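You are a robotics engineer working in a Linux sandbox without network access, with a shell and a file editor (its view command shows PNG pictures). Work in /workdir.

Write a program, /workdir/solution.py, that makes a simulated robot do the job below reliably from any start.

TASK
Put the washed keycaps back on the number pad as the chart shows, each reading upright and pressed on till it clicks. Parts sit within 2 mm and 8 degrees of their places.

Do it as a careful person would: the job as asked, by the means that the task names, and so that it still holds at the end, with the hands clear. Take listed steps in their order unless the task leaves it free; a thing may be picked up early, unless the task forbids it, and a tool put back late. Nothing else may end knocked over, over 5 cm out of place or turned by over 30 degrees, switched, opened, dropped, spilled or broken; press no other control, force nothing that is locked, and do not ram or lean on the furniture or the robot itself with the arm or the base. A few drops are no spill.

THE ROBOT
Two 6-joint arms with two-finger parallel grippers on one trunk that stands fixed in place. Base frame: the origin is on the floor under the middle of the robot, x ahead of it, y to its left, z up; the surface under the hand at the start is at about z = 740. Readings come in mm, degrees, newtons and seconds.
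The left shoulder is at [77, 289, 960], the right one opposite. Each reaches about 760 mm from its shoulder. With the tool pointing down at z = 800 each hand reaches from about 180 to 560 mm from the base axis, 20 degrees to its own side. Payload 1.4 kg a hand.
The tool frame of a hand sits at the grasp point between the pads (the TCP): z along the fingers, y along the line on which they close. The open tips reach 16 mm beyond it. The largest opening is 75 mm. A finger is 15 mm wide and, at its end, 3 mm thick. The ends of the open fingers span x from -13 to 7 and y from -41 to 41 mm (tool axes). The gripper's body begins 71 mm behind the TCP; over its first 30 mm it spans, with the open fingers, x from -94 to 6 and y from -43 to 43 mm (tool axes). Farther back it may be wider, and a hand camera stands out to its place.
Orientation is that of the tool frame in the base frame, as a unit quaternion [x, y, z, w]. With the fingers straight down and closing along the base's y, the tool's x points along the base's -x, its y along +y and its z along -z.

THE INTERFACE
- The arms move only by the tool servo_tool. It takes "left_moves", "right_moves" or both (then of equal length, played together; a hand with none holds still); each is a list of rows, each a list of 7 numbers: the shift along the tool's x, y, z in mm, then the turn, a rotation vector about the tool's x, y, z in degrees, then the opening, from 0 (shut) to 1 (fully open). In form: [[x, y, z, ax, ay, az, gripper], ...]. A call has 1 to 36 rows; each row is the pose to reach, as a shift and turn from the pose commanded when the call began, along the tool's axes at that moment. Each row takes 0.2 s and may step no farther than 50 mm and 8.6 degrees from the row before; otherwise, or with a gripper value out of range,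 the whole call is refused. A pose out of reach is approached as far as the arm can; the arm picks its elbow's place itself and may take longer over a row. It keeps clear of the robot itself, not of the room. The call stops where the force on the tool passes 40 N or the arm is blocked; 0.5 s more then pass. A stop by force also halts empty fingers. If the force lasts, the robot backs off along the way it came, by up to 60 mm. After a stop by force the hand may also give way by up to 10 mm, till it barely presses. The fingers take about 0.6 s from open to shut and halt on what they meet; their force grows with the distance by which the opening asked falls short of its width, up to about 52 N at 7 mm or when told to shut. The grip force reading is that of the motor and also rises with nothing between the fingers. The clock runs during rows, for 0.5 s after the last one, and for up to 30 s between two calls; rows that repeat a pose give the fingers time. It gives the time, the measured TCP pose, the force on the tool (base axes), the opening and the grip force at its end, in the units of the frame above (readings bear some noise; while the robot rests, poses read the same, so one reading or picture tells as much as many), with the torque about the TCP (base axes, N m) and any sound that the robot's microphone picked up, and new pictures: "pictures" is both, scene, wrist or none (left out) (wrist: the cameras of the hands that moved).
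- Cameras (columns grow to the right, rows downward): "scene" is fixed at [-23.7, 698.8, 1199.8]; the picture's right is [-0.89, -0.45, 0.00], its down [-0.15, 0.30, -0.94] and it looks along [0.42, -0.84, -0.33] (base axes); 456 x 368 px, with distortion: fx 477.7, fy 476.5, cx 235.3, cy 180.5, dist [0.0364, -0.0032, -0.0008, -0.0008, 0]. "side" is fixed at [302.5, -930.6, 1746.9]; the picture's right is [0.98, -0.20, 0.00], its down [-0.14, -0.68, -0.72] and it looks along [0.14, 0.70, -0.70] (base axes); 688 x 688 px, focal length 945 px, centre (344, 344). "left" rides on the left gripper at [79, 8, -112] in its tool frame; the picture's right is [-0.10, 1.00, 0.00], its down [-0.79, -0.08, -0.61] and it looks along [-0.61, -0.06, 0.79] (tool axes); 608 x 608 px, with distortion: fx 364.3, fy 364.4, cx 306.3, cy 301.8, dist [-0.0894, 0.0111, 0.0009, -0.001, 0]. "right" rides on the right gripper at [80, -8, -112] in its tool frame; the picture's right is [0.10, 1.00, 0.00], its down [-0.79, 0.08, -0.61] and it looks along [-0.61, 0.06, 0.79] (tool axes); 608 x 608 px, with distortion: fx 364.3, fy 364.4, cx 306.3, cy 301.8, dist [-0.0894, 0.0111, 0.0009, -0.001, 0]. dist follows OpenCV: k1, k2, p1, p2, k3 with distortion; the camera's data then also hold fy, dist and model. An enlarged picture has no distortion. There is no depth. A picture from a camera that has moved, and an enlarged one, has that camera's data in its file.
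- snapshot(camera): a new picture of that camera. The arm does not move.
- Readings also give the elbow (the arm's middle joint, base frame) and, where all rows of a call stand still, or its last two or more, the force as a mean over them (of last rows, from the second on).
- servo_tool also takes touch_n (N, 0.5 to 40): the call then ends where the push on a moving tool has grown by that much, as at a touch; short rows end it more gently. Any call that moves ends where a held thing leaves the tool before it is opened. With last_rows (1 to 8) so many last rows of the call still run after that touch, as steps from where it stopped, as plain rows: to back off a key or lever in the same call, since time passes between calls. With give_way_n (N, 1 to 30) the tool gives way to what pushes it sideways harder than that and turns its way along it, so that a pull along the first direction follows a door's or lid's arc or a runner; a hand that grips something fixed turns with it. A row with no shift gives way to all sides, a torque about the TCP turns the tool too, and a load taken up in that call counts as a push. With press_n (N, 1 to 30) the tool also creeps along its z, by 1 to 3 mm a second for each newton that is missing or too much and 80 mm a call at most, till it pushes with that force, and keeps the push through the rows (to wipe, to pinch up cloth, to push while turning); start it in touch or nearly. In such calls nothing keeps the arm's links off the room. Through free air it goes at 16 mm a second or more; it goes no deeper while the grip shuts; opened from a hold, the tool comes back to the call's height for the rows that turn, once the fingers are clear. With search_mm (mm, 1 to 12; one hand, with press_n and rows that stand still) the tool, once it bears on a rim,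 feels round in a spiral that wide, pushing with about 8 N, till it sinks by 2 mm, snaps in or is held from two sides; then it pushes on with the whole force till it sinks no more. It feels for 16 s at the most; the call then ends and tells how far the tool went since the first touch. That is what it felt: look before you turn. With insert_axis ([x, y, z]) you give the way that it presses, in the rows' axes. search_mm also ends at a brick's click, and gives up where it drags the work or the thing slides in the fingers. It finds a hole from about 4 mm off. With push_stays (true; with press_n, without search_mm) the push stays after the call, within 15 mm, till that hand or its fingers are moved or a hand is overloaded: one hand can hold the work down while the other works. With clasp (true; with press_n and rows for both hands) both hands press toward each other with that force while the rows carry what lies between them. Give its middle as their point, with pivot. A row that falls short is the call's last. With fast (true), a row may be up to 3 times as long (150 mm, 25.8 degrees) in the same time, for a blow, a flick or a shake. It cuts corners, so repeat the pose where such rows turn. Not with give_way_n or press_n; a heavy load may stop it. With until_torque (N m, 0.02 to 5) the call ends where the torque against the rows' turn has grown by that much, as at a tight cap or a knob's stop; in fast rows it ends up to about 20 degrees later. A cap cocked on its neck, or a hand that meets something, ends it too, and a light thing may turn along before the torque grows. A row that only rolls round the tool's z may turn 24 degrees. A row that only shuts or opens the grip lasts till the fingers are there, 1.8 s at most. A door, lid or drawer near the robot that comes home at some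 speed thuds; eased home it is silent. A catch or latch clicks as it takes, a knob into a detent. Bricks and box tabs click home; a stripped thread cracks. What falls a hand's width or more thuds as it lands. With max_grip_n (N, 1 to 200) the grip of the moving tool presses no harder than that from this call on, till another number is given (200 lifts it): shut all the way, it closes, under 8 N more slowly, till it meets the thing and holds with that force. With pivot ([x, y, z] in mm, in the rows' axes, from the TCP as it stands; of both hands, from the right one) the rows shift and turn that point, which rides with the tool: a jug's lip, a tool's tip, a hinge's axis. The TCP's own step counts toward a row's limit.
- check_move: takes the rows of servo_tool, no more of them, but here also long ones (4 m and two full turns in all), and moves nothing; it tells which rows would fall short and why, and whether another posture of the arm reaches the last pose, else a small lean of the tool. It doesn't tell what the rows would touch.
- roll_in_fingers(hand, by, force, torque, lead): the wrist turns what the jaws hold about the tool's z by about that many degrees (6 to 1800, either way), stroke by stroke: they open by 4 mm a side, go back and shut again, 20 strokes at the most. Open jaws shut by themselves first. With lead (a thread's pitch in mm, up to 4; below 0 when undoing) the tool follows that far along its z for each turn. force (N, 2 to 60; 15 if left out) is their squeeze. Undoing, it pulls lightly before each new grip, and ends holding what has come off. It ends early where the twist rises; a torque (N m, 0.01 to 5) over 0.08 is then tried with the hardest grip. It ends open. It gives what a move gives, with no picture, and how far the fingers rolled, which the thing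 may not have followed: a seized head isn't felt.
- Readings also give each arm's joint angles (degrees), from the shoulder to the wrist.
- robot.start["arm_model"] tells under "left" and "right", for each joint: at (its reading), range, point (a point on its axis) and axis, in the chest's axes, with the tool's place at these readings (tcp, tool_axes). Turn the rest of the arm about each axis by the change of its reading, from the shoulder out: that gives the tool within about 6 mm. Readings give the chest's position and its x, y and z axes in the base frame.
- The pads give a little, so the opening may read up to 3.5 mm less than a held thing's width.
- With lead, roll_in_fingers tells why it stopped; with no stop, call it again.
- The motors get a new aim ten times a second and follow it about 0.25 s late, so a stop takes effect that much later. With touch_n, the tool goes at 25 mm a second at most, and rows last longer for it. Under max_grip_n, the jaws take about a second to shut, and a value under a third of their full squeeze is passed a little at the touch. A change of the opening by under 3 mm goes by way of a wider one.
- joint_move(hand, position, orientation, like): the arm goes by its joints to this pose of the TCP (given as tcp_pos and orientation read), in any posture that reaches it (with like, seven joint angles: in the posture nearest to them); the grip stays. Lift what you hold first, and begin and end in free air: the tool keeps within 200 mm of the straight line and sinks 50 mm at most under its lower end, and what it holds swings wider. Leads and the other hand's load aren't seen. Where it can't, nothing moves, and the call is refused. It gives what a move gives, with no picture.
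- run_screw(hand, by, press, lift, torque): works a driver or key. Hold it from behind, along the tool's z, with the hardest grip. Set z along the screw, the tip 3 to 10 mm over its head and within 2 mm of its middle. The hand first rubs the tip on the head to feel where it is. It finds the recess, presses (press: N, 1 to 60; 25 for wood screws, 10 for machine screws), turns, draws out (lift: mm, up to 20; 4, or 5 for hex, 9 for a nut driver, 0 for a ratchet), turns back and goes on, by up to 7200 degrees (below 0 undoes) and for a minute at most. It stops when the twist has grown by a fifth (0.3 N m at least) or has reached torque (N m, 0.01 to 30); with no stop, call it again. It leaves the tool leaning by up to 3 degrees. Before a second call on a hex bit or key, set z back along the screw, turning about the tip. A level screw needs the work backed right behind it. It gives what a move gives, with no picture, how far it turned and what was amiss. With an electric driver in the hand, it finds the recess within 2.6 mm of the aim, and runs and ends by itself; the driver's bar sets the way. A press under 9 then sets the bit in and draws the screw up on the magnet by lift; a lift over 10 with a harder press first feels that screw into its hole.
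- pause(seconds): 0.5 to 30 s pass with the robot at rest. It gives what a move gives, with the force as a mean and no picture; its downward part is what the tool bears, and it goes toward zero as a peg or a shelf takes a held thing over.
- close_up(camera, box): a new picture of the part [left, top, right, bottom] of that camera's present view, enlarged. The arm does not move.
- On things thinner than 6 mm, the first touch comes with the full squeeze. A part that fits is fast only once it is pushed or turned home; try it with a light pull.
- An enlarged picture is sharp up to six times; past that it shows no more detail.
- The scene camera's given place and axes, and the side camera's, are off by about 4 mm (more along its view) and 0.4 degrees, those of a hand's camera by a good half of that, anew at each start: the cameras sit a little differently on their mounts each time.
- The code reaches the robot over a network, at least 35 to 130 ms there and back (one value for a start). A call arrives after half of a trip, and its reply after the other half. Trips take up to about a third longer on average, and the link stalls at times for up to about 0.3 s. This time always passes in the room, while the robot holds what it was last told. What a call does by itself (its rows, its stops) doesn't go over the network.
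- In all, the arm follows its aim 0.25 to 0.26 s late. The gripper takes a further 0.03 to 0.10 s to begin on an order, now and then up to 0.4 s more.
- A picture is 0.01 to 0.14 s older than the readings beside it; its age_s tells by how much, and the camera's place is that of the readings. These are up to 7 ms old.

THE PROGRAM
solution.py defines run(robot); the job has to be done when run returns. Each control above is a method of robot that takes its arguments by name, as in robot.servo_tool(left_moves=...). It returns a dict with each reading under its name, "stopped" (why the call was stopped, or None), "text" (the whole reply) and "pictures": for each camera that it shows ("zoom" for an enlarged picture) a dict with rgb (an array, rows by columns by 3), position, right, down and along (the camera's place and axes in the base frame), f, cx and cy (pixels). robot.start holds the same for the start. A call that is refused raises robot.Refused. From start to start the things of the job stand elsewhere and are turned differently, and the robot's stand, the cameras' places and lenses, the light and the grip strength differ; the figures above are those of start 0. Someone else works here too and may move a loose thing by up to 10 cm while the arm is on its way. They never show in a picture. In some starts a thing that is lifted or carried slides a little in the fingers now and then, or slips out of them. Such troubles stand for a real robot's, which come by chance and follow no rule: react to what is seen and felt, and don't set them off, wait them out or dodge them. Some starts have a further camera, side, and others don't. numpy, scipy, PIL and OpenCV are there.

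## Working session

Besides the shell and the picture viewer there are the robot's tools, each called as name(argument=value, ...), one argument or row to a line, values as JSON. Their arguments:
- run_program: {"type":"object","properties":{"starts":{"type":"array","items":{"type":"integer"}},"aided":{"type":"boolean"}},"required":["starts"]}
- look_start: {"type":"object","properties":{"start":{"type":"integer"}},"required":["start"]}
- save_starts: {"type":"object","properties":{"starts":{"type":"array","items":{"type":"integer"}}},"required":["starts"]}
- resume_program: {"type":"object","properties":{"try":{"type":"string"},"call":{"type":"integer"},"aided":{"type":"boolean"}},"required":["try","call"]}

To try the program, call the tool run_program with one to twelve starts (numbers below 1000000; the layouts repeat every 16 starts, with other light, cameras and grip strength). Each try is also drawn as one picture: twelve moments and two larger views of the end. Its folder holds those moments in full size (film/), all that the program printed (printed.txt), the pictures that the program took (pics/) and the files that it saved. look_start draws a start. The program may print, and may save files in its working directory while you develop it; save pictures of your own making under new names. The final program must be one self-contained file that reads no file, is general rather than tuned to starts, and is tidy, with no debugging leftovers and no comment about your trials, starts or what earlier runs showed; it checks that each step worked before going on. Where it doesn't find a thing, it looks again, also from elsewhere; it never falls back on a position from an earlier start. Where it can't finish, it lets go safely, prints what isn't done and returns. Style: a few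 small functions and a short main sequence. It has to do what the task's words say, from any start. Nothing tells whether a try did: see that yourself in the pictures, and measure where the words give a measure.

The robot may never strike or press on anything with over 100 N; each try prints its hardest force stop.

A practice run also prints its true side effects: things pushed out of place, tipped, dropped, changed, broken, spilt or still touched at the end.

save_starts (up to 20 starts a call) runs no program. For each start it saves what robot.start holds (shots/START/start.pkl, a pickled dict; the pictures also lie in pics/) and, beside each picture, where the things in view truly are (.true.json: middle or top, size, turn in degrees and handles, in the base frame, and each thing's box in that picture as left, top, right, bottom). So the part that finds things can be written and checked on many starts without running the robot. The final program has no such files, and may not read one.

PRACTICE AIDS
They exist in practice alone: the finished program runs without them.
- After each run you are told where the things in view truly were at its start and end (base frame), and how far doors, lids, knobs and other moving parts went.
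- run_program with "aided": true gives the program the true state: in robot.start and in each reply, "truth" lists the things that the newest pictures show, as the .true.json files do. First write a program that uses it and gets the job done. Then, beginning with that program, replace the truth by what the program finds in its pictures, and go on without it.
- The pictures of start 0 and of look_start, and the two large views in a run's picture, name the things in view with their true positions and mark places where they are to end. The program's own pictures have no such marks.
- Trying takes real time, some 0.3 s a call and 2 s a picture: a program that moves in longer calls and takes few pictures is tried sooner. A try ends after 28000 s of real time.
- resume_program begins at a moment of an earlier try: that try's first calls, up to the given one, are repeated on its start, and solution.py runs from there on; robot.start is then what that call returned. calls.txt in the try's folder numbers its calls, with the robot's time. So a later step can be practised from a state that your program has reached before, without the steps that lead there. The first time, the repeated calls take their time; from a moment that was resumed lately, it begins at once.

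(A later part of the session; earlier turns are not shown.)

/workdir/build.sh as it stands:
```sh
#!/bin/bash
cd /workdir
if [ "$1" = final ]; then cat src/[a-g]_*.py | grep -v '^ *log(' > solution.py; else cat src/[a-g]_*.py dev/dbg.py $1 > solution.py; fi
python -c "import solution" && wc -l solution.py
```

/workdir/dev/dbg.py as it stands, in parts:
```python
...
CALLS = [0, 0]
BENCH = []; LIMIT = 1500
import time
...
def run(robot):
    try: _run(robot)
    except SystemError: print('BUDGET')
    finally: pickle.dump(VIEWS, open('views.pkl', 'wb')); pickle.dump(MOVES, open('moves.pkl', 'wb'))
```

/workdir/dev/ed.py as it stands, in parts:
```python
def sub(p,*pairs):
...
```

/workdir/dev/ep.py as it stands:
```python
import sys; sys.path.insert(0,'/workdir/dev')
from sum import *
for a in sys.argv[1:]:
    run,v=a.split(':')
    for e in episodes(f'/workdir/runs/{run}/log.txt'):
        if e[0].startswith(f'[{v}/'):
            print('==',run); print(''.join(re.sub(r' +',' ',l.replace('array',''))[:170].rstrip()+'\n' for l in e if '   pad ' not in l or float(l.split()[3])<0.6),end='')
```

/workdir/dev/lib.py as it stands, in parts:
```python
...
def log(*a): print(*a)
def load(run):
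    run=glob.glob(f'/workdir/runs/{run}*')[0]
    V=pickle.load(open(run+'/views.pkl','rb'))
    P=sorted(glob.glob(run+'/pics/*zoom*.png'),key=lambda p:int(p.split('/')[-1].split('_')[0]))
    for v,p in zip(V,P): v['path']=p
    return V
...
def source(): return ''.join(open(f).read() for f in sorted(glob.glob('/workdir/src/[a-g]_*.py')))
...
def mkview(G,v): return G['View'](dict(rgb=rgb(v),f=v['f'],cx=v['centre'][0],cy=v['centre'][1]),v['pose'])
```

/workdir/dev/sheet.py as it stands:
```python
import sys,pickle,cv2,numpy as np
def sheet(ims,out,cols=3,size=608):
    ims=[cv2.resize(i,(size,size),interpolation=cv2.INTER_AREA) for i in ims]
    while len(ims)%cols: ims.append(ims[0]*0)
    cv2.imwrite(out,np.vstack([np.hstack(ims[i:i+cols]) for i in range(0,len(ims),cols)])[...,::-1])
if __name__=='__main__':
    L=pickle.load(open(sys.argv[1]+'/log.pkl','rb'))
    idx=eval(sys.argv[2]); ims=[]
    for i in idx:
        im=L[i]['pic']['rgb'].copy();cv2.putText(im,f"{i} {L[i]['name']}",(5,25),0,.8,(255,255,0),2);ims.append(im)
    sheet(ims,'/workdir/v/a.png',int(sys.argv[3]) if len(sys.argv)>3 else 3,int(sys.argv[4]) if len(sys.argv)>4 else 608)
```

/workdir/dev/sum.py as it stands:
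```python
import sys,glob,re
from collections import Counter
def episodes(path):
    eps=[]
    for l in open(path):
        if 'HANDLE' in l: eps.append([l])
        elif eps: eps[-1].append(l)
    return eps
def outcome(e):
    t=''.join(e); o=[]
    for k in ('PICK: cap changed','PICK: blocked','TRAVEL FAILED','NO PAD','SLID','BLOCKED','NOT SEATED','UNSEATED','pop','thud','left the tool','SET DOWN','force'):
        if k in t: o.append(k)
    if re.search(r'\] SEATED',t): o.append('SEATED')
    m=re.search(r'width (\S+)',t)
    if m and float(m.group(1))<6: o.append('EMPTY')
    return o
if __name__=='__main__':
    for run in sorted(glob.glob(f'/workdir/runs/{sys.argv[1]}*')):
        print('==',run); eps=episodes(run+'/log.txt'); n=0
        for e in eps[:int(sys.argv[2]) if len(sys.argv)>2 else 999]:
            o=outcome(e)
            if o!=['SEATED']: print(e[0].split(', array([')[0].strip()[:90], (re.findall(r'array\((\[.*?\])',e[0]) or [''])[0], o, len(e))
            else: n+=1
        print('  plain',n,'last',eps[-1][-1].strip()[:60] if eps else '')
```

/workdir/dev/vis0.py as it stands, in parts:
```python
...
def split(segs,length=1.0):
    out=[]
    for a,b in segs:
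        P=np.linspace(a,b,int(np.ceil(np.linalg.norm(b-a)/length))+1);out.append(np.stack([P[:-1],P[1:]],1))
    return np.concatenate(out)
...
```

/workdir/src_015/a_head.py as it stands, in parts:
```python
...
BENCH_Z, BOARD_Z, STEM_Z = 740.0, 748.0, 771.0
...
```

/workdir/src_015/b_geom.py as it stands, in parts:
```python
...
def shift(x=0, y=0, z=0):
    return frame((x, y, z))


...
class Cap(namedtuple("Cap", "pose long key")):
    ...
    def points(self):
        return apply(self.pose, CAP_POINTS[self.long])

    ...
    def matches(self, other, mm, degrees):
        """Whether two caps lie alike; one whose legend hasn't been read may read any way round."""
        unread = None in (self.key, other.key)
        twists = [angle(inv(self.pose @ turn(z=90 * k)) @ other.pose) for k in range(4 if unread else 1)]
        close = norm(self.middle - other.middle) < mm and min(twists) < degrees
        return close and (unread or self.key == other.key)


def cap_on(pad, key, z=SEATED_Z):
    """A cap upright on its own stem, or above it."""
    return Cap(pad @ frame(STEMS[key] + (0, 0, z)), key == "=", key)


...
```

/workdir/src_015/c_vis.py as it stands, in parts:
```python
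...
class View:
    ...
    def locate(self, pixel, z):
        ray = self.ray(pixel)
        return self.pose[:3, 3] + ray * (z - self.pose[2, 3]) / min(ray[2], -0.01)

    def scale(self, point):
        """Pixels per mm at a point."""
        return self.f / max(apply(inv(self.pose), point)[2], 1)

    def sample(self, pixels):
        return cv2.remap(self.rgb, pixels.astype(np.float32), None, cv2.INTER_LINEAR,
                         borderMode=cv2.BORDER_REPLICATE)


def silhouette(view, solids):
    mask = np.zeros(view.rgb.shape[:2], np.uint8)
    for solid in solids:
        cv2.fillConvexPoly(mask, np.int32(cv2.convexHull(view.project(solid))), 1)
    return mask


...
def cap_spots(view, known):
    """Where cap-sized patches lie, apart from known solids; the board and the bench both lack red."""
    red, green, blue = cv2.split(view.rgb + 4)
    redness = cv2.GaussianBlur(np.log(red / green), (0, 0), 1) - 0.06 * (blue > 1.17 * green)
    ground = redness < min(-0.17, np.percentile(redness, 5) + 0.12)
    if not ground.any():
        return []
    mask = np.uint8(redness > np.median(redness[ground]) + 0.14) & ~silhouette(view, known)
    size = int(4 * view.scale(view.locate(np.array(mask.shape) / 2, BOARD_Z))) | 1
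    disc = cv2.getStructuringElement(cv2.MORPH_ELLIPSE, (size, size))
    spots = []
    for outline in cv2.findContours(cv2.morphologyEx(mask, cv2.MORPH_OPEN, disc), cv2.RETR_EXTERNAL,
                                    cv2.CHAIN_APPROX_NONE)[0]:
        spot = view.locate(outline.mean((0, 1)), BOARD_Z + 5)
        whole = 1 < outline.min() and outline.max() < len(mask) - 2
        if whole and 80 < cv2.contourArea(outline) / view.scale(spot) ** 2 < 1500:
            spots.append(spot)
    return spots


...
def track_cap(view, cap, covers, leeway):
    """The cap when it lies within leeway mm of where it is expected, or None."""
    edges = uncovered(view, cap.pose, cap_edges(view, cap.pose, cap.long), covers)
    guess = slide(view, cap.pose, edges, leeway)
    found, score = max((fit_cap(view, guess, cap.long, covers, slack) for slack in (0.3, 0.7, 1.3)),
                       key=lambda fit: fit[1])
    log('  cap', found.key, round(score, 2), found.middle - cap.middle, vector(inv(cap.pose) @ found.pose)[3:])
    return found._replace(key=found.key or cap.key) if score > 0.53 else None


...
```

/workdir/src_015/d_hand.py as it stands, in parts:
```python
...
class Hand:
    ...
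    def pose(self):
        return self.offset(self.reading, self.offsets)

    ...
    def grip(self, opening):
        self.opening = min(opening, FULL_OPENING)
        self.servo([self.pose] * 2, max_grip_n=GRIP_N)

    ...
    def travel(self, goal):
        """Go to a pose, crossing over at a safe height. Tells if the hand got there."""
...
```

View /workdir/v/a.png

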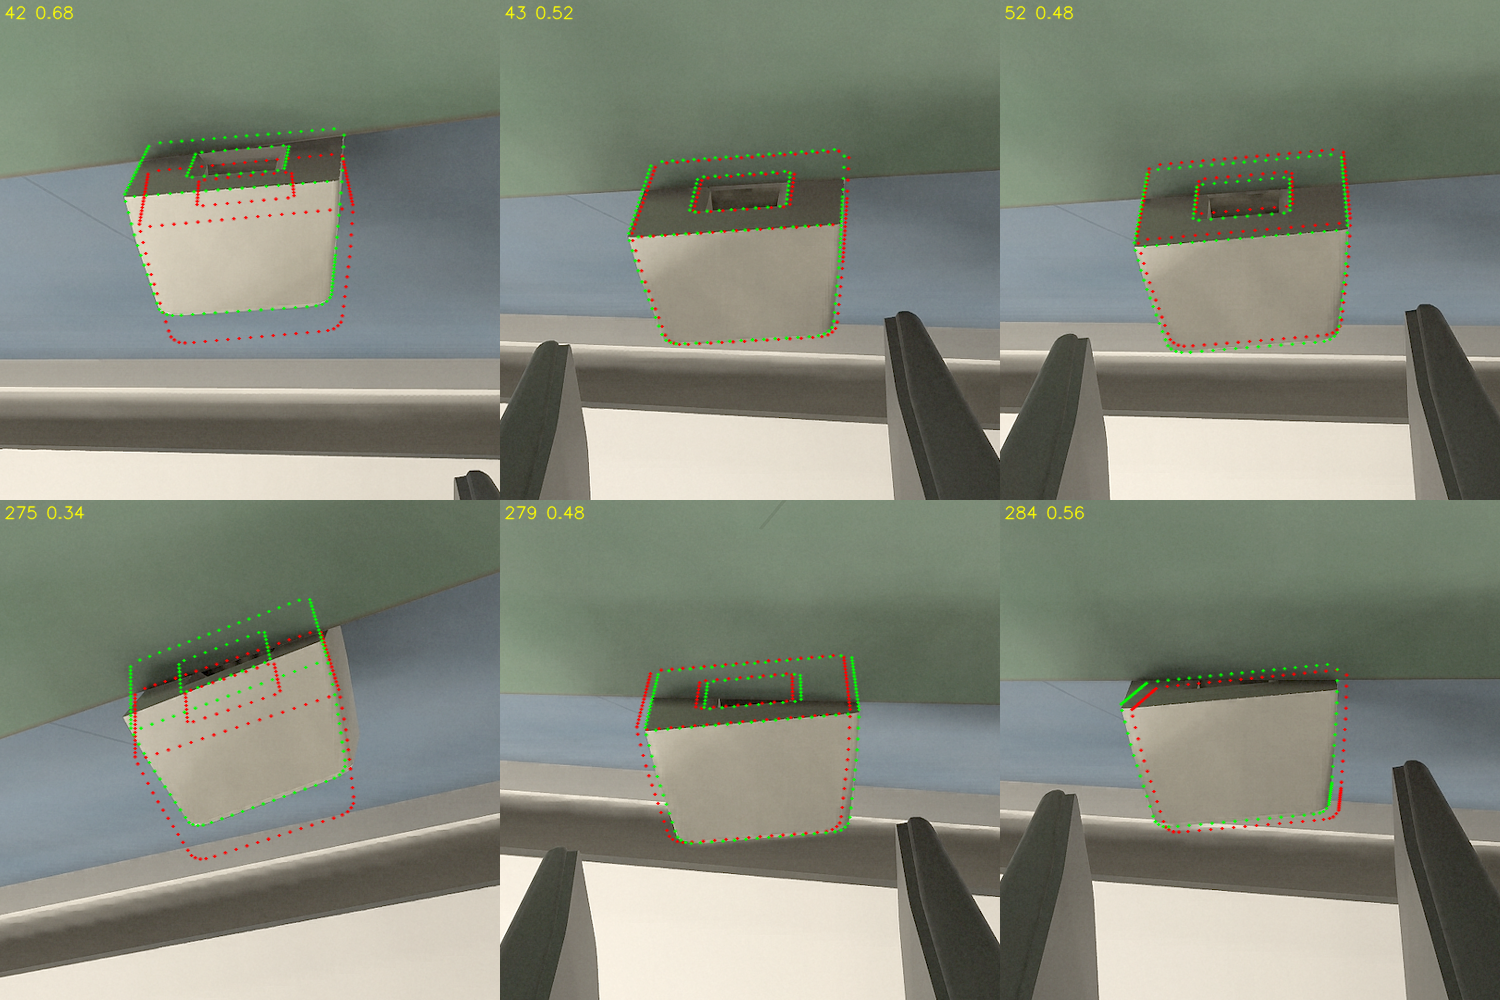

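```bash
cd /workdir && python dev/ep.py 015_start51:129 015_start56:189 015_start60:38 015_start63:237 015_start52:89 | cut -c1-220
```

```text
== 015_start51
[129/314] HANDLE 1 [ 284.41 -169.15 753.62] 0 shift ('right', ([28., 15., 0.]), ([ 30., 15., 128., 24., 8., -30.]))
[130/316] cap 1 1.28 [-3.71 0.3 -2.38] [ 0.2 0.09 -0.07]
[130/316] err [ 3.73 0.38 26.31]
[131/318] cap 1 1.28 [-0.41 0.53 0.24] [0.02 0.09 0.27]
[131/318] err [ 1.26 -0.56 9.42]
[132/320] cap 1 1.27 [-0.25 0.02 -0.04] [ 0.05 0.05 -0.02]
[132/320] err [-0.1 -0.6 0.52]
[132/322] width 15.5
[133/323] cap 1 1.25 [-0. -0. 0.31] [ 0.73 -0.08 -0.69]
[133/323] held [3.17 0.09 6.14]
[133/323] SET DOWN [ 360. -170. 755.97] pitch 15.0 cap tilt 1.0607142191435772
[133/324] reply: ['stopped in row 14 (right hand): the held thing left the tool; the commanded pose is now the measured one'] None
[133/324] TRAVEL FAILED [-72.32 -13.35 39.88 17.97 -8.92 90.27] stopped in row 14 (right hand): the held thing left the tool; the commanded pose is now the measured one
[134/328] SEARCH [ 294.81 -169.71 751. ] 347
[135/329] find [ 272.39 -169.75 753. ] ('1', ([ 272.95, -169.08, 753.15]), 1) 1.37
== 015_start56
[189/473] HANDLE 1 [396.21 -0.78 753.63] 0 shift ('left', ([28., 10., 0.]), ([-43., 51., 66., 62., -10., 83.]))
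[190/476] cap 1 1.27 [-3.18 -1.27 -0.88] [-0.17 0.24 0.13]
[190/476] err [ 1.88 -1.1 25.61]
[191/478] cap 1 1.22 [-0.75 -0.52 0.1 ] [ 0.06 -0.01 -0.08]
[191/478] err [0.34 1.11 6.53]
[192/480] cap 1 1.22 [-0.33 -0.31 0.01] [-0.03 -0.07 -0. ]
[192/480] err [0.22 0.42 1.62]
[193/482] cap 1 1.2 [ 0.3 0.49 -0.2 ] [0.05 0.1 0.06]
[193/482] err [0.12 0.41 0.62]
[193/484] width 15.5
[194/485] cap 1 1.22 [-0.45 -0.68 0.32] [-0.07 -0.05 0.25]
[194/485] held [2.63 0.07 5.87]
[194/485] SET DOWN [350. 0. 755.3] pitch 10.000000000000028 cap tilt 0.34775982056284793
[194/486] reply: ['stopped in row 18 (left hand): the held thing left the tool; the commanded pose is now the measured one'] None
[194/486] TRAVEL FAILED [-23.13 -12.53 35.44 -7.21 -7.62 -80.67] stopped in row 18 (left hand): the held thing left the tool; the commanded pose is now the measured one
[195/490] SEARCH [335.56 28.94 751. ] 357
[196/491] find [349.82 28.23 753. ] ('1', ([350.91, 27.48, 753.11]), 0) 1.45
== 015_start60
[38/67] HANDLE + [632.92 132.46 751.03] 32 shift ('left', ([28., 40., 0.]), ([-10., 62., 53., 27., -21., 3.]))
[39/70] cap None 0.64 [ 0.99 -3.51 0.59] [ 3.2 0.29 -1.69]
[39/70] err [-1.01 6.24 23.12]
[40/72] cap None 0.66 [-0.71 0.71 -0.1 ] [-2.65 -0.14 0.57]
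[40/72] err [ 0.1 -2.93 7.38]
[41/74] cap None 0.59 [0.85 2.29 0.22] [ 1.12 -0.11 -0.45]
[41/74] err [-1.02 -2.58 1.18]
[42/76] cap None 0.6 [-0. 0.01 0.11] [-0.04 -0.08 -0.1 ]
[42/76] err [ 0.97 -1.64 0.8 ]
[43/78] cap None 0.57 [ 0.07 -1.2 1.02] [ 0.49 0.21 -0.31]
[43/78] err [-1.59 0.43 -2.49]
[43/81] width 15.5
[44/82] cap None 0.97 [-0.21 0.06 -0.82] [-2.41 -0.54 2.7 ]
[44/82] held [10.13 0.12 2.96]
[44/82] SET DOWN [360. 10. 761.68] pitch 50.0 cap tilt 19.35630739817748
[44/83] reply: ['stopped in row 19 (left hand): the held thing left the tool; the commanded pose is now the measured one'] None
[44/83] TRAVEL FAILED [ 1.21 -0.33 0.92 -0.11 0.02 -0.25] stopped in row 19 (left hand): the held thing left the tool; the commanded pose is now the measured one
[45/87] SEARCH [358.22 16.22 751. ] 360
[46/88] find [356.98 9.63 753. ] ('+', ([357.33, 10.03, 754.54]), 0) 1.3
== 015_start63
[237/575] HANDLE % [347.07 127.23 754.09] 0 shift ('left', ([28., 10., 0.]), ([-30., 30., 103., 37., 4., -23.]))
[238/578] cap % 1.27 [-2.67 0.76 -2.47] [ 0.52 -0.12 -0.22]
[238/578] err [ 3.48 -1.05 26.14]
[239/580] cap % 1.24 [-0.23 -0.18 0.08] [-0.03 -0.13 -0.02]
[239/580] err [-0.41 0.53 7.74]
[240/582] cap % 1.24 [ 0.4 0.62 -0.02] [0. 0.16 0.23]
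[240/582] err [ 0.19 -0.55 1.4 ]
[241/584] cap % 1.24 [ 0.05 -0.05 0.06] [-0.03 0.04 -0.02]
[241/584] err [ 0.14 -0.5 1.33]
[242/586] cap % 1.27 [ 0.01 0.14 -0.05] [-0.01 -0.09 -0.04]
[242/586] err [-0.07 0.14 -0.59]
[242/588] width 15.7
[243/589] cap % 1.24 [-0.55 0.14 0.22] [ 0.06 -0.05 -0.29]
[243/589] held [2.35 0.07 5.41]
[243/589] SET DOWN [330. 70. 754.76] pitch 10.000000000000028 cap tilt 0.142880794114666
[243/590] reply: ['stopped in row 27 (left hand): the held thing left the tool; the commanded pose is now the measured one'] None
[243/590] TRAVEL FAILED [ 1.48 1.91 32.17 0.37 -0.26 3.75] stopped in row 27 (left hand): the held thing left the tool; the commanded pose is now the measured one
[244/594] SEARCH [332.22 68.27 751. ] 358
[245/595] find [340.39 103. 753. ] ('%', ([341.79, 102.84, 751.81]), 1) 1.43
== 015_start52
[89/204] HANDLE - [390.44 188.54 750.6 ] 1 direct ('right', ([28., 30., 0.]), ([ 54., 67., 37., 47., 11., -19.]))
[90/207] cap - 1.22 [3.91 0.77 7.98] [ 0.39 0.42 -0.13]
[90/207] err [-2.46 -1.19 16.51]
[91/209] cap - 1.18 [ 0.58 -0.37 -0.3 ] [ 0.02 -0.11 -0.14]
[91/209] err [-0.4 0.45 7.72]
[92/211] cap - 1.03 [-0.31 0.08 0.24] [ 0.03 -0.09 -0.04]
[92/211] err [-0.37 0.56 1.8 ]
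[93/213] cap - 1.0 [ 0.12 -0.11 0.01] [ 0.02 -0.04 0.04]
[93/213] err [-0.15 0.59 -0.25]
[93/215] width 15.6
[94/216] cap - 1.06 [ 0.11 0.24 -0.1 ] [ 0.27 0.23 -0.21]
[94/216] held [ 6.45 -0.04 5.35]
[95/218] miss [ 2.89 0.81 15.63] [ 0.01 -0.15 -0.31] -0.6 [-0. 0. -2.65]
[96/220] miss [ 0.81 2.1 12.56] [-0.03 0.06 0.04] 0.5 [-0. 0. -2.65]
[97/222] miss [0.49 0.03 9.22] [-0.23 -0.06 0.15] 0.2 [-0. 0. -2.65]
[98/224] miss [-1.84 0.14 2.95] [ 0.35 0.17 -0.1 ] 0.6 [-0. 0. -2.65]
[99/226] pad 252 0.44 [476.42 -54.76 771.45 -0.4 -0.26 -91.08]
[99/226] miss [-1.54 -0.35 2.45] [0.31 0.12 0.02] -0.1 [-0. 0. -2.65]
[100/228] miss [-1.57 -0.27 3.96] [-0.12 -0.02 -0.01] 0.4 [-0. 0. -2.65]
[101/230] miss [-1.21 -0.54 2.95] [-0.24 -0.13 -0. ] 0.8 [-0. 0. -2.65]
[102/232] miss [-0.42 -0.98 1.89] [-0.33 -0.14 -0.02] 0.1 [-0. 0. -2.65]
[103/234] miss [ 0.44 -1.82 0.82] [ 0. 0.04 -0.06] 0.2 [-0. 0. -2.65]
[104/236] miss [0.29 0.2 3.68] [ 0.26 0.07 -0.12] 1.1 [-0. 0. -2.65]
[105/238] miss [ 1.03 1.42 -0.59] [0.26 0. 0.35] -0.2 [-0. 0. -2.65]
[106/240] miss [0.86 0.76 1.24] [-0.19 0.02 -0.14] -0.6 [-0. 0. -2.65]
[107/242] miss [1. 0.37 3.26] [-0.17 0.05 -0.14] 0.7 [-0. 0. -2.65]
[108/244] miss [ 1.92 -0.69 3.3 ] [-0.03 -0.14 0.1 ] -0.2 [-0. 0. -2.65]
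[108/245] SET DOWN [330. -70. 757.2] pitch 25.0 cap tilt 3.9212940342762304
[109/251] SEARCH [336.24 -83.72 751. ] 361
[110/252] find [331.67 -76.79 753. ] ('-', ([331.86, -76.14, 753.82]), 0) 1.38
```

```bash
cd /workdir && python dev/ep.py 015_start49:187 015_start51:204 015_start61:234 | cut -c1-200
```

```text
== 015_start49
[187/474] HANDLE 0 [ 369.71 -166.7 752.14] 1 direct ('left', ([28., 20., 0.]), ([-56., 71., 28., 63., -7., 18.]))
[188/477] cap 0 1.29 [-0.41 -1.99 5.6 ] [ 0.44 -0.17 -0.35]
[188/477] err [-2.72 1.57 16.28]
[189/479] cap 0 1.26 [1.37 0.94 0.59] [-0.01 -0.21 0.16]
[189/479] err [-0.67 -1.44 6.59]
[190/481] cap 0 1.26 [ 0.12 0.32 -0.3 ] [ 0. 0.17 -0.05]
[190/481] err [-0.63 -0.19 1.9 ]
[191/483] cap 0 1.25 [-0.18 -0.55 -0.29] [-0.03 -0.09 0.06]
[191/483] err [0.88 0.06 1.69]
[192/485] cap 0 1.26 [-0.87 -0.23 0.27] [-0.04 0.02 -0.1 ]
[192/485] err [0.63 0.43 0.72]
[192/488] width 16.4
[193/489] cap 0 1.18 [ 0.27 -0.88 0.63] [ 0.24 -0.49 -1.14]
[193/489] held [1.89 0.04 4.54]
[194/491] miss [ 0.34 2.16 18.84] [0.39 0.51 0.27] 0.6 [ 0.01 -0.3 -2.65]
[195/493] miss [ 0.77 0.5 11.94] [ 0.4 -0.27 -0.49] 0.3 [ 0.01 -0.3 -2.65]
[196/495] miss [-0.33 0.44 5.37] [-0.1 0.1 0.04] 1.0 [ 0.01 -0.3 -2.65]
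[197/497] miss [-0.3 -0.26 -1.99] [-0.15 -0.1 0.06] 2.2 [ 0.01 -0.3 -2.65]
[197/499] reply: ['heard: pop'] pop
[198/501] cap 0 1.28 [-0.35 0.21 0.44] [-0.34 0.19 2.76]
[198/504] reply: ['heard: snap'] snap
[198/504] press 10 [-0.34 0.09 -2.85] 15.9
[198/505] SEATED 0
[199/507] cap 0 1.28 [-0.34 0.19 -0.77] [-0.31 0.24 2.81]
[199/510] press 10 [-0.3 0.22 -3.21] 15.6
[199/511] press 15 [-0.53 0.33 -4.1 ] 23.2
[199/512] press 20 [-2.67 1.88 -6.86] 30.1
[199/513] SEATED 0
[200/515] cap 1 1.27 [-0.14 0.07 -0.99] [-0.26 0.16 -1.34]
[200/518] reply: ['heard: snap'] snap
[200/518] press 10 [ 0.02 0.6 -3.35] 14.6
[200/519] SEATED 1
== 015_start51
[204/511] HANDLE = [342.43 174.95 753. ] 0 direct ('left', ([28., 10., 0.]), ([-22., 26., 111., 37., 8., -49.]))
[205/514] cap = 1.24 [-3.73 0.84 -1.06] [ 0.19 0.78 -0.18]
[205/514] err [ 3.44 -1.49 25.32]
[206/516] cap = 1.25 [-0.49 -0.85 -0.03] [-0. 0.05 -0.17]
[206/516] err [0.29 0.37 7.41]
[207/518] cap = 1.25 [-0.37 -0.17 0.3 ] [ 0.02 -0.07 0.02]
[207/518] err [0.03 0.23 2.23]
[208/520] cap = 1.24 [ 0.06 -0.24 -0.1 ] [-0.03 0.02 0.01]
[208/520] err [0.28 0.1 0.83]
[209/522] cap = 1.24 [0.4 0.21 0.09] [ 0.02 -0.05 0.01]
[209/522] err [ 0.25 0.1 -0.05]
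[209/524] width 15.8
[210/525] cap = 1.28 [0.2 0.15 0.22] [-0.18 0.1 0.37]
[210/525] held [2.74 0.09 5.5 ]
[211/527] miss [ 0.2 -1.29 17.19] [ 0.07 -0.07 -0.06] -0.2 [ 0.3 0. -2.65]
[212/529] miss [ 1.07 -0.31 11.39] [ 0.07 -0.13 -0.13] -0.1 [ 0.3 0. -2.65]
[213/531] miss [ 0.43 -1.14 2.23] [-0.17 0.09 -0.16] 0.8 [ 0.3 0. -2.65]
[214/533] miss [ 0.7 -0.07 2.91] [-0.14 0.04 -0.08] -0.1 [ 0.3 0. -2.65]
[215/535] miss [ 0.03 -0.36 -2.36] [ 0.12 -0.15 -0.07] 1.2 [ 0.3 0. -2.65]
[215/537] reply: ['heard: pop'] pop
[216/539] cap = 1.22 [-0.08 -0.03 0.22] [-0.24 0.11 1.88]
[216/542] reply: ['heard: snap'] snap
[216/542] press 10 [-0.31 0.24 -2.28] 11.4
[216/543] SEATED =
[217/546] cap = 1.28 [-0.19 -0.23 -0.84] [-0.4 -0.26 1.99]
[217/549] press 10 [ 0.11 -1.35 -2.46] 12.7
[217/550] press 15 [-0.13 -1.15 -2.97] 18.4
[217/551] press 20 [-0.67 -1.8 -4.12] 25.3
[217/552] press 25 [-2.1 -3.23 -6.4 ] 29.0
[217/553] SEATED =
[218/556] cap . 1.28 [-0.37 0.24 -0.53] [-0.36 0.19 1.15]
[218/559] press 10 [-0.33 0.57 -3.19] 15.6
[218/560] press 15 [-0.38 0.88 -4.17] 20.0
[218/561] press 20 [-0.78 1.17 -5.18] 24.4
[218/562] press 25 [-2.25 2.43 -8.17] 28.3
[218/563] SEATED .
[219/565] cap 3 1.27 [-0.17 0.31 -0.87] [-0.2 0.08 0.94]
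[219/568] reply: ['heard: snap'] snap
[219/568] press 10 [-0.57 0.48 -2.61] 12.3
[219/569] SEATED 3
== 015_start61
[234/575] HANDLE % [324.21 74.8 754.65] 0 direct ('left', ([28., 10., 0.]), ([-39., 32., 100., 40., 6., -39.]))
[235/577] cap % 1.25 [-0.54 -0.07 -0.68] [0.1 0.25 0.39]
[235/577] err [ 2.27 -1.28 23.19]
[236/579] cap % 1.27 [-0.12 -0.26 -0.12] [-0.02 -0.08 -0.09]
[236/579] err [-0.84 1.65 8.26]
[237/581] cap % 1.27 [-0.37 -0.06 0.09] [ 0.07 -0.06 -0.15]
[237/581] err [0.08 0.95 1.05]
[238/583] cap % 1.26 [0.29 0.18 0.04] [0.02 0.01 0.13]
[238/583] err [0.38 0.77 0.4 ]
[238/585] width 15.7
[239/586] cap % 1.28 [-1.07 0.11 0.31] [-0.24 0.08 -0.45]
[239/586] held [4.48 0.11 5.95]
[240/588] miss [ 2.9 2.47 17.31] [ 0.4 -0.11 -0.44] 0.1 [ 0.3 0. -2.65]
[241/590] miss [-1.84 -1.93 9.93] [-0.25 0.27 0.08] 0.1 [ 0.3 0. -2.65]
[242/592] miss [-0.66 -0.97 9.46] [ 0.03 -0.11 0.05] -2.0 [ 0.3 0. -2.65]
[243/594] miss [-0.19 0. 4.11] [-0.06 -0.1 0.04] 0.8 [ 0.3 0. -2.65]
[244/596] miss [-0.17 0.09 -2.01] [-0.04 -0.05 0.08] 0.1 [ 0.3 0. -2.65]
[244/598] reply: ['heard: pop'] pop
[245/600] cap % 1.27 [-0.13 -0.02 0.27] [-0.24 0.2 0.31]
[245/603] reply: ['heard: snap'] snap
[245/603] press 10 [-0.22 -0.26 -2.54] 13.1
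[245/604] SEATED %
[246/606] cap % 1.28 [-0.26 0.13 -0.91] [-0.25 0.24 0.31]
[246/609] press 10 [-0.08 0.77 -3.49] 14.9
[246/610] press 15 [-0.41 1.12 -4.87] 20.2
[246/611] press 20 [-0.77 1.79 -5.85] 27.7
[246/612] press 25 [ -3.13 3.31 -10.13] 28.9
[246/613] SEATED %
[247/615] cap 2 1.28 [-0.21 0.15 -0.92] [-0.19 0.35 0.66]
[247/618] press 10 [-0.72 0.05 -2.85] 17.7
[247/619] press 15 [-0.63 0.35 -4.05] 20.0
[247/620] press 20 [-1.15 0.21 -5.13] 26.3
[247/621] press 25 [-3.19 1.29 -8.94] 29.1
[247/622] SEATED 2
[248/624] cap 0 1.27 [-0.37 0.3 0.47] [-0.46 0.13 -1.37]
[248/627] reply: ['heard: snap'] snap
[248/627] press 10 [ 0.01 -0.22 -3.13] 17.0
[248/628] SEATED 0
```

```bash
cd /workdir && cat dev/ed.py && cat > dev/w3.py <<'EOF'
from lib import *
from multiprocessing import Pool
G={'log':lambda *a:None}; exec(source(),G)
exec('''
def new_spots(view, known, depth=3.3, least=4, most=900):
    red, green, blue = cv2.split(view.rgb + 4)
    redness = cv2.GaussianBlur(np.log(red / green), (0, 0), 1) - 0.06 * (blue > 1.17 * green)
    ground = redness < min(-0.17, np.percentile(redness, 5) + 0.12)
    if not ground.any():
        return []
    mask = np.uint8(redness > np.median(redness[ground]) + 0.14) & ~silhouette(view, known)
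    rows, columns = np.indices(mask.shape)
    rays = np.dstack([columns - view.centre[0], rows - view.centre[1], np.full(mask.shape, view.f)])
    scales = np.maximum(rays @ view.pose[2, :3] / (BOARD_Z - view.pose[2, 3]), 0.1)
    cores = np.uint8(cv2.distanceTransform(mask, cv2.DIST_L2, 5) > depth * scales)
    spots = []
    for outline in cv2.findContours(cores, cv2.RETR_EXTERNAL, cv2.CHAIN_APPROX_NONE)[0]:
        spot = view.locate(outline.mean((0, 1)), BOARD_Z + 5)
        whole = 1 < outline.min() and outline.max() < len(mask) - 2
        if whole and least < cv2.contourArea(outline) / view.scale(spot) ** 2 < most:
            spots.append(spot)
    return spots
''',G)
def one(run):
    V=load(run.split('/')[-1]); norm=np.linalg.norm
    first=int(next(l for l in open(run+'/log.txt') if 'HANDLE' in l)[1:].split('/')[0])
    caps=[G['Cap'](*c) for c in V[first]['loose']+V[first+1]['loose']]+[G['Cap'](*V[first+1]['cap'][0])]
    P=[]
    for c in caps:
        if all(norm(c.middle-p)>8 for p in P): P.append(c.middle)
    P=np.array(P); out=np.zeros((5,3),int); notes=[]
    for i,v in enumerate(V[:first]):
        if v['span']!=500: continue
        view=mkview(G,v); known=[G['apply'](v['pad'],1.12*np.vstack(G['PAD_PARTS']))]
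        vis=~np.any([G['hidden'](view,P+(x,y,0),v['fingers']) for x in(-25,25) for y in(-25,25)],0)&(norm(P-v['point'],axis=1)<220)
        for k,f in enumerate([G['cap_spots']]+[lambda v,kn,d=d:G['new_spots'](v,kn,d) for d in (2.5,3,3.5,4)]):
            S=[s for s in f(view,known) if norm(s-v['point'])<250 and not G['hidden'](view,s[None],v['fingers'])[0]]
            D=norm((P[:,None]-np.array(S+[(9e3,0,0)]))[...,:2],axis=2)
            miss=vis&(D.min(1)>20)
            out[k]+=vis.sum(),miss.sum(),(D[:,:-1].min(0)>20).sum()
            if k==3 and miss.any(): notes.append((run[-11:],i,P[miss].round().tolist()))
    return out,notes
if __name__=='__main__':
    R=Pool(6).map(one,sorted(glob.glob('/workdir/runs/01[345]*')))
    print(sum(r[0] for r in R))
    for r in R:
        for n in r[1]: print(n)
EOF
cd dev && time python w3.py
```

```text
def sub(p,*pairs):
    import glob
    p=glob.glob('/workdir/src/'+p+'*')[0] if '/' not in p else p
    s=open(p).read()
    for a,b in pairs:
        assert s.count(a)==1,(p,s.count(a),a)
        s=s.replace(a,b)
    open(p,'w').write(s)
[[806   5   9]
 [806   2  27]
 [806   2  21]
 [806   2  18]
 [806   2  20]]
('014_start32', 32, [[652.0, -2.0, 744.0]])
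('015_start63', 35, [[450.0, -162.0, 753.0]])
real	0m12.919s
user	0m17.472s
sys	0m5.494s
```

```bash
cd /workdir/dev && python - <<'EOF'
from ed import sub
sub('c_',('''    size = int(4 * view.scale(view.locate(np.array(mask.shape) / 2, BOARD_Z))) | 1
    disc = cv2.getStructuringElement(cv2.MORPH_ELLIPSE, (size, size))
    spots = []
    for outline in cv2.findContours(cv2.morphologyEx(mask, cv2.MORPH_OPEN, disc), cv2.RETR_EXTERNAL,
                                    cv2.CHAIN_APPROX_NONE)[0]:
''','''    cores = np.uint8(cv2.distanceTransform(mask, cv2.DIST_L2, 5) > 3.5 * view.scales(BOARD_Z))
    spots = []
    for outline in cv2.findContours(cores, cv2.RETR_EXTERNAL, cv2.CHAIN_APPROX_NONE)[0]:
'''),
('whole and 80 < cv2.contourArea(outline) / view.scale(spot) ** 2 < 1500','whole and 4 < cv2.contourArea(outline) / view.scale(spot) ** 2 < 900'),
('''    def sample(self, pixels):''','''    def scales(self, z):
        """Pixels per mm on a level plane, for each pixel."""
        rows, columns = np.indices(self.rgb.shape[:2])
        rays = np.dstack([columns - self.centre[0], rows - self.centre[1], np.full(rows.shape, self.f)])
        return np.maximum(rays @ self.pose[2, :3] / (z - self.pose[2, 3]), 0.1)

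    def sample(self, pixels):'''),
('''    return found._replace(key=found.key or cap.key) if score > 0.53 else None
''','''    partly_behind_board = cap.points[:, 2].min() < BOARD_Z - 4 and found.matches(cap, 4, 8)
    return found._replace(key=found.key or cap.key) if score > 0.53 - 0.1 * partly_behind_board else None
'''))
EOF
grep -h "cap None 0\.[345]" ../runs/01[345]*/log.txt | awk '{print $4}' | sort | uniq -c | tr '\n' ' '; grep -B1 "PICK: cap changed" ../runs/01[345]*/log.txt | grep -v "PICK\|^--" | cut -c1-150
```

```text
      2 0.34       1 0.35       1 0.38       3 0.47       4 0.48       1 0.5       1 0.51       6 0.52       2 0.53       2 0.54       2 0.55       1 0.56       5 0.57       3 0.58       3 0.59 ../runs/013_start14/log.txt-[85/195]   cap None 0.01 [-2.78  4.49  3.06] [-0.03  0.    0.02]
../runs/014_start35/log.txt-[37/67]   cap None 0.02 [-3.1   4.83 -5.49] [-0.57  0.09 12.99]
../runs/014_start36/log.txt-[149/364]   cap None 0.05 [ 1.4  -0.27 -0.23] [  0.33  18.37 -27.58]
../runs/014_start38/log.txt-[34/59]   cap None 0.03 [ 4.08 -5.19  2.78] [  0.22 -11.26  17.11]
../runs/014_start44/log.txt-[79/176]   cap None 0.11 [-7.11 11.68 18.8 ] [ 1.54  1.98 -2.  ]
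../runs/014_start55/log.txt-[39/70]   cap None 0.52 [ 0.13 -0.27 -0.2 ] [-0.06 -0.38 -0.02]
../runs/015_start47/log.txt-[41/75]   cap None 0.5 [-0.12 -0.12 -0.04] [0.09 0.35 0.33]
../runs/015_start52/log.txt-[252/631]   cap None 0.34 [ 3.47 -0.93  0.42] [ 0.65  1.07 -0.08]
../runs/015_start60/log.txt-[47/90]   cap None 0.1 [ 8.16 -3.86  4.74] [0.18 0.95 6.46]
../runs/015_start63/log.txt-[43/79]   cap None 0.52 [-0.1  -0.36 -0.07] [ 0.06  0.49 -0.45]
../runs/015_start63/log.txt-[52/100]   cap None 0.48 [-0.03 -0.16  0.55] [0.42 0.05 0.22]
../runs/015_start63/log.txt-[62/123]   cap None 0.48 [-0.27 -1.2   0.25] [ 0.29 -0.1  -0.69]
../runs/015_start63/log.txt-[72/146]   cap None 0.47 [0.1  0.09 0.37] [ 0.16  0.7  -0.53]
../runs/015_start63/log.txt-[82/169]   cap None 0.52 [-0.41 -0.86  0.2 ] [ 0.16 -0.42 -0.08]
../runs/015_start63/log.txt-[86/178]   cap None 0.48 [0.7  1.14 0.13] [0.78 0.11 0.43]
../runs/015_start63/log.txt-[275/678]   cap None 0.34 [ 2.85 -2.31 -4.36] [-1.91  1.09  0.19]
../runs/015_start63/log.txt-[279/687]   cap None 0.48 [0.1  0.75 0.01] [-0.07  0.08 -0.03]
```

```bash
cd /workdir && cat > dev/hook.py <<'EOF'

_insert = insert
STRESS = {}
def insert(bench, hand, held, ink):
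    rng = STRESS.setdefault('rng', np.random.default_rng(int(abs(bench.pad[:3, 3].sum()) * 1000)))
    if STRESS.get('n', 0) < 3 and rng.random() < 0.22:
        STRESS['n'] = STRESS.get('n', 0) + 1
        off = rng.uniform(-25, 25, 2) * rng.choice([0.1, 1])
        hand.travel(cap_on(bench.pad @ shift(*off), held.key, rng.uniform(14, 28)).pose @ inv(held.pose))
        log('STRESS DROP', held.key, off)
        hand.grip(hand.width + 5); hand.grip(0)
        return False
    return _insert(bench, hand, held, ink)
EOF
sed -i "s/'PICK: cap changed',/'STRESS DROP','PICK: cap changed',/" dev/sum.py; sed -i 's/LIMIT = 1500/LIMIT = 1400/' dev/dbg.py; ./build.sh dev/hook.py && rm -rf src_016 && cp -r src src_016
```

```text
1196 solution.py
```

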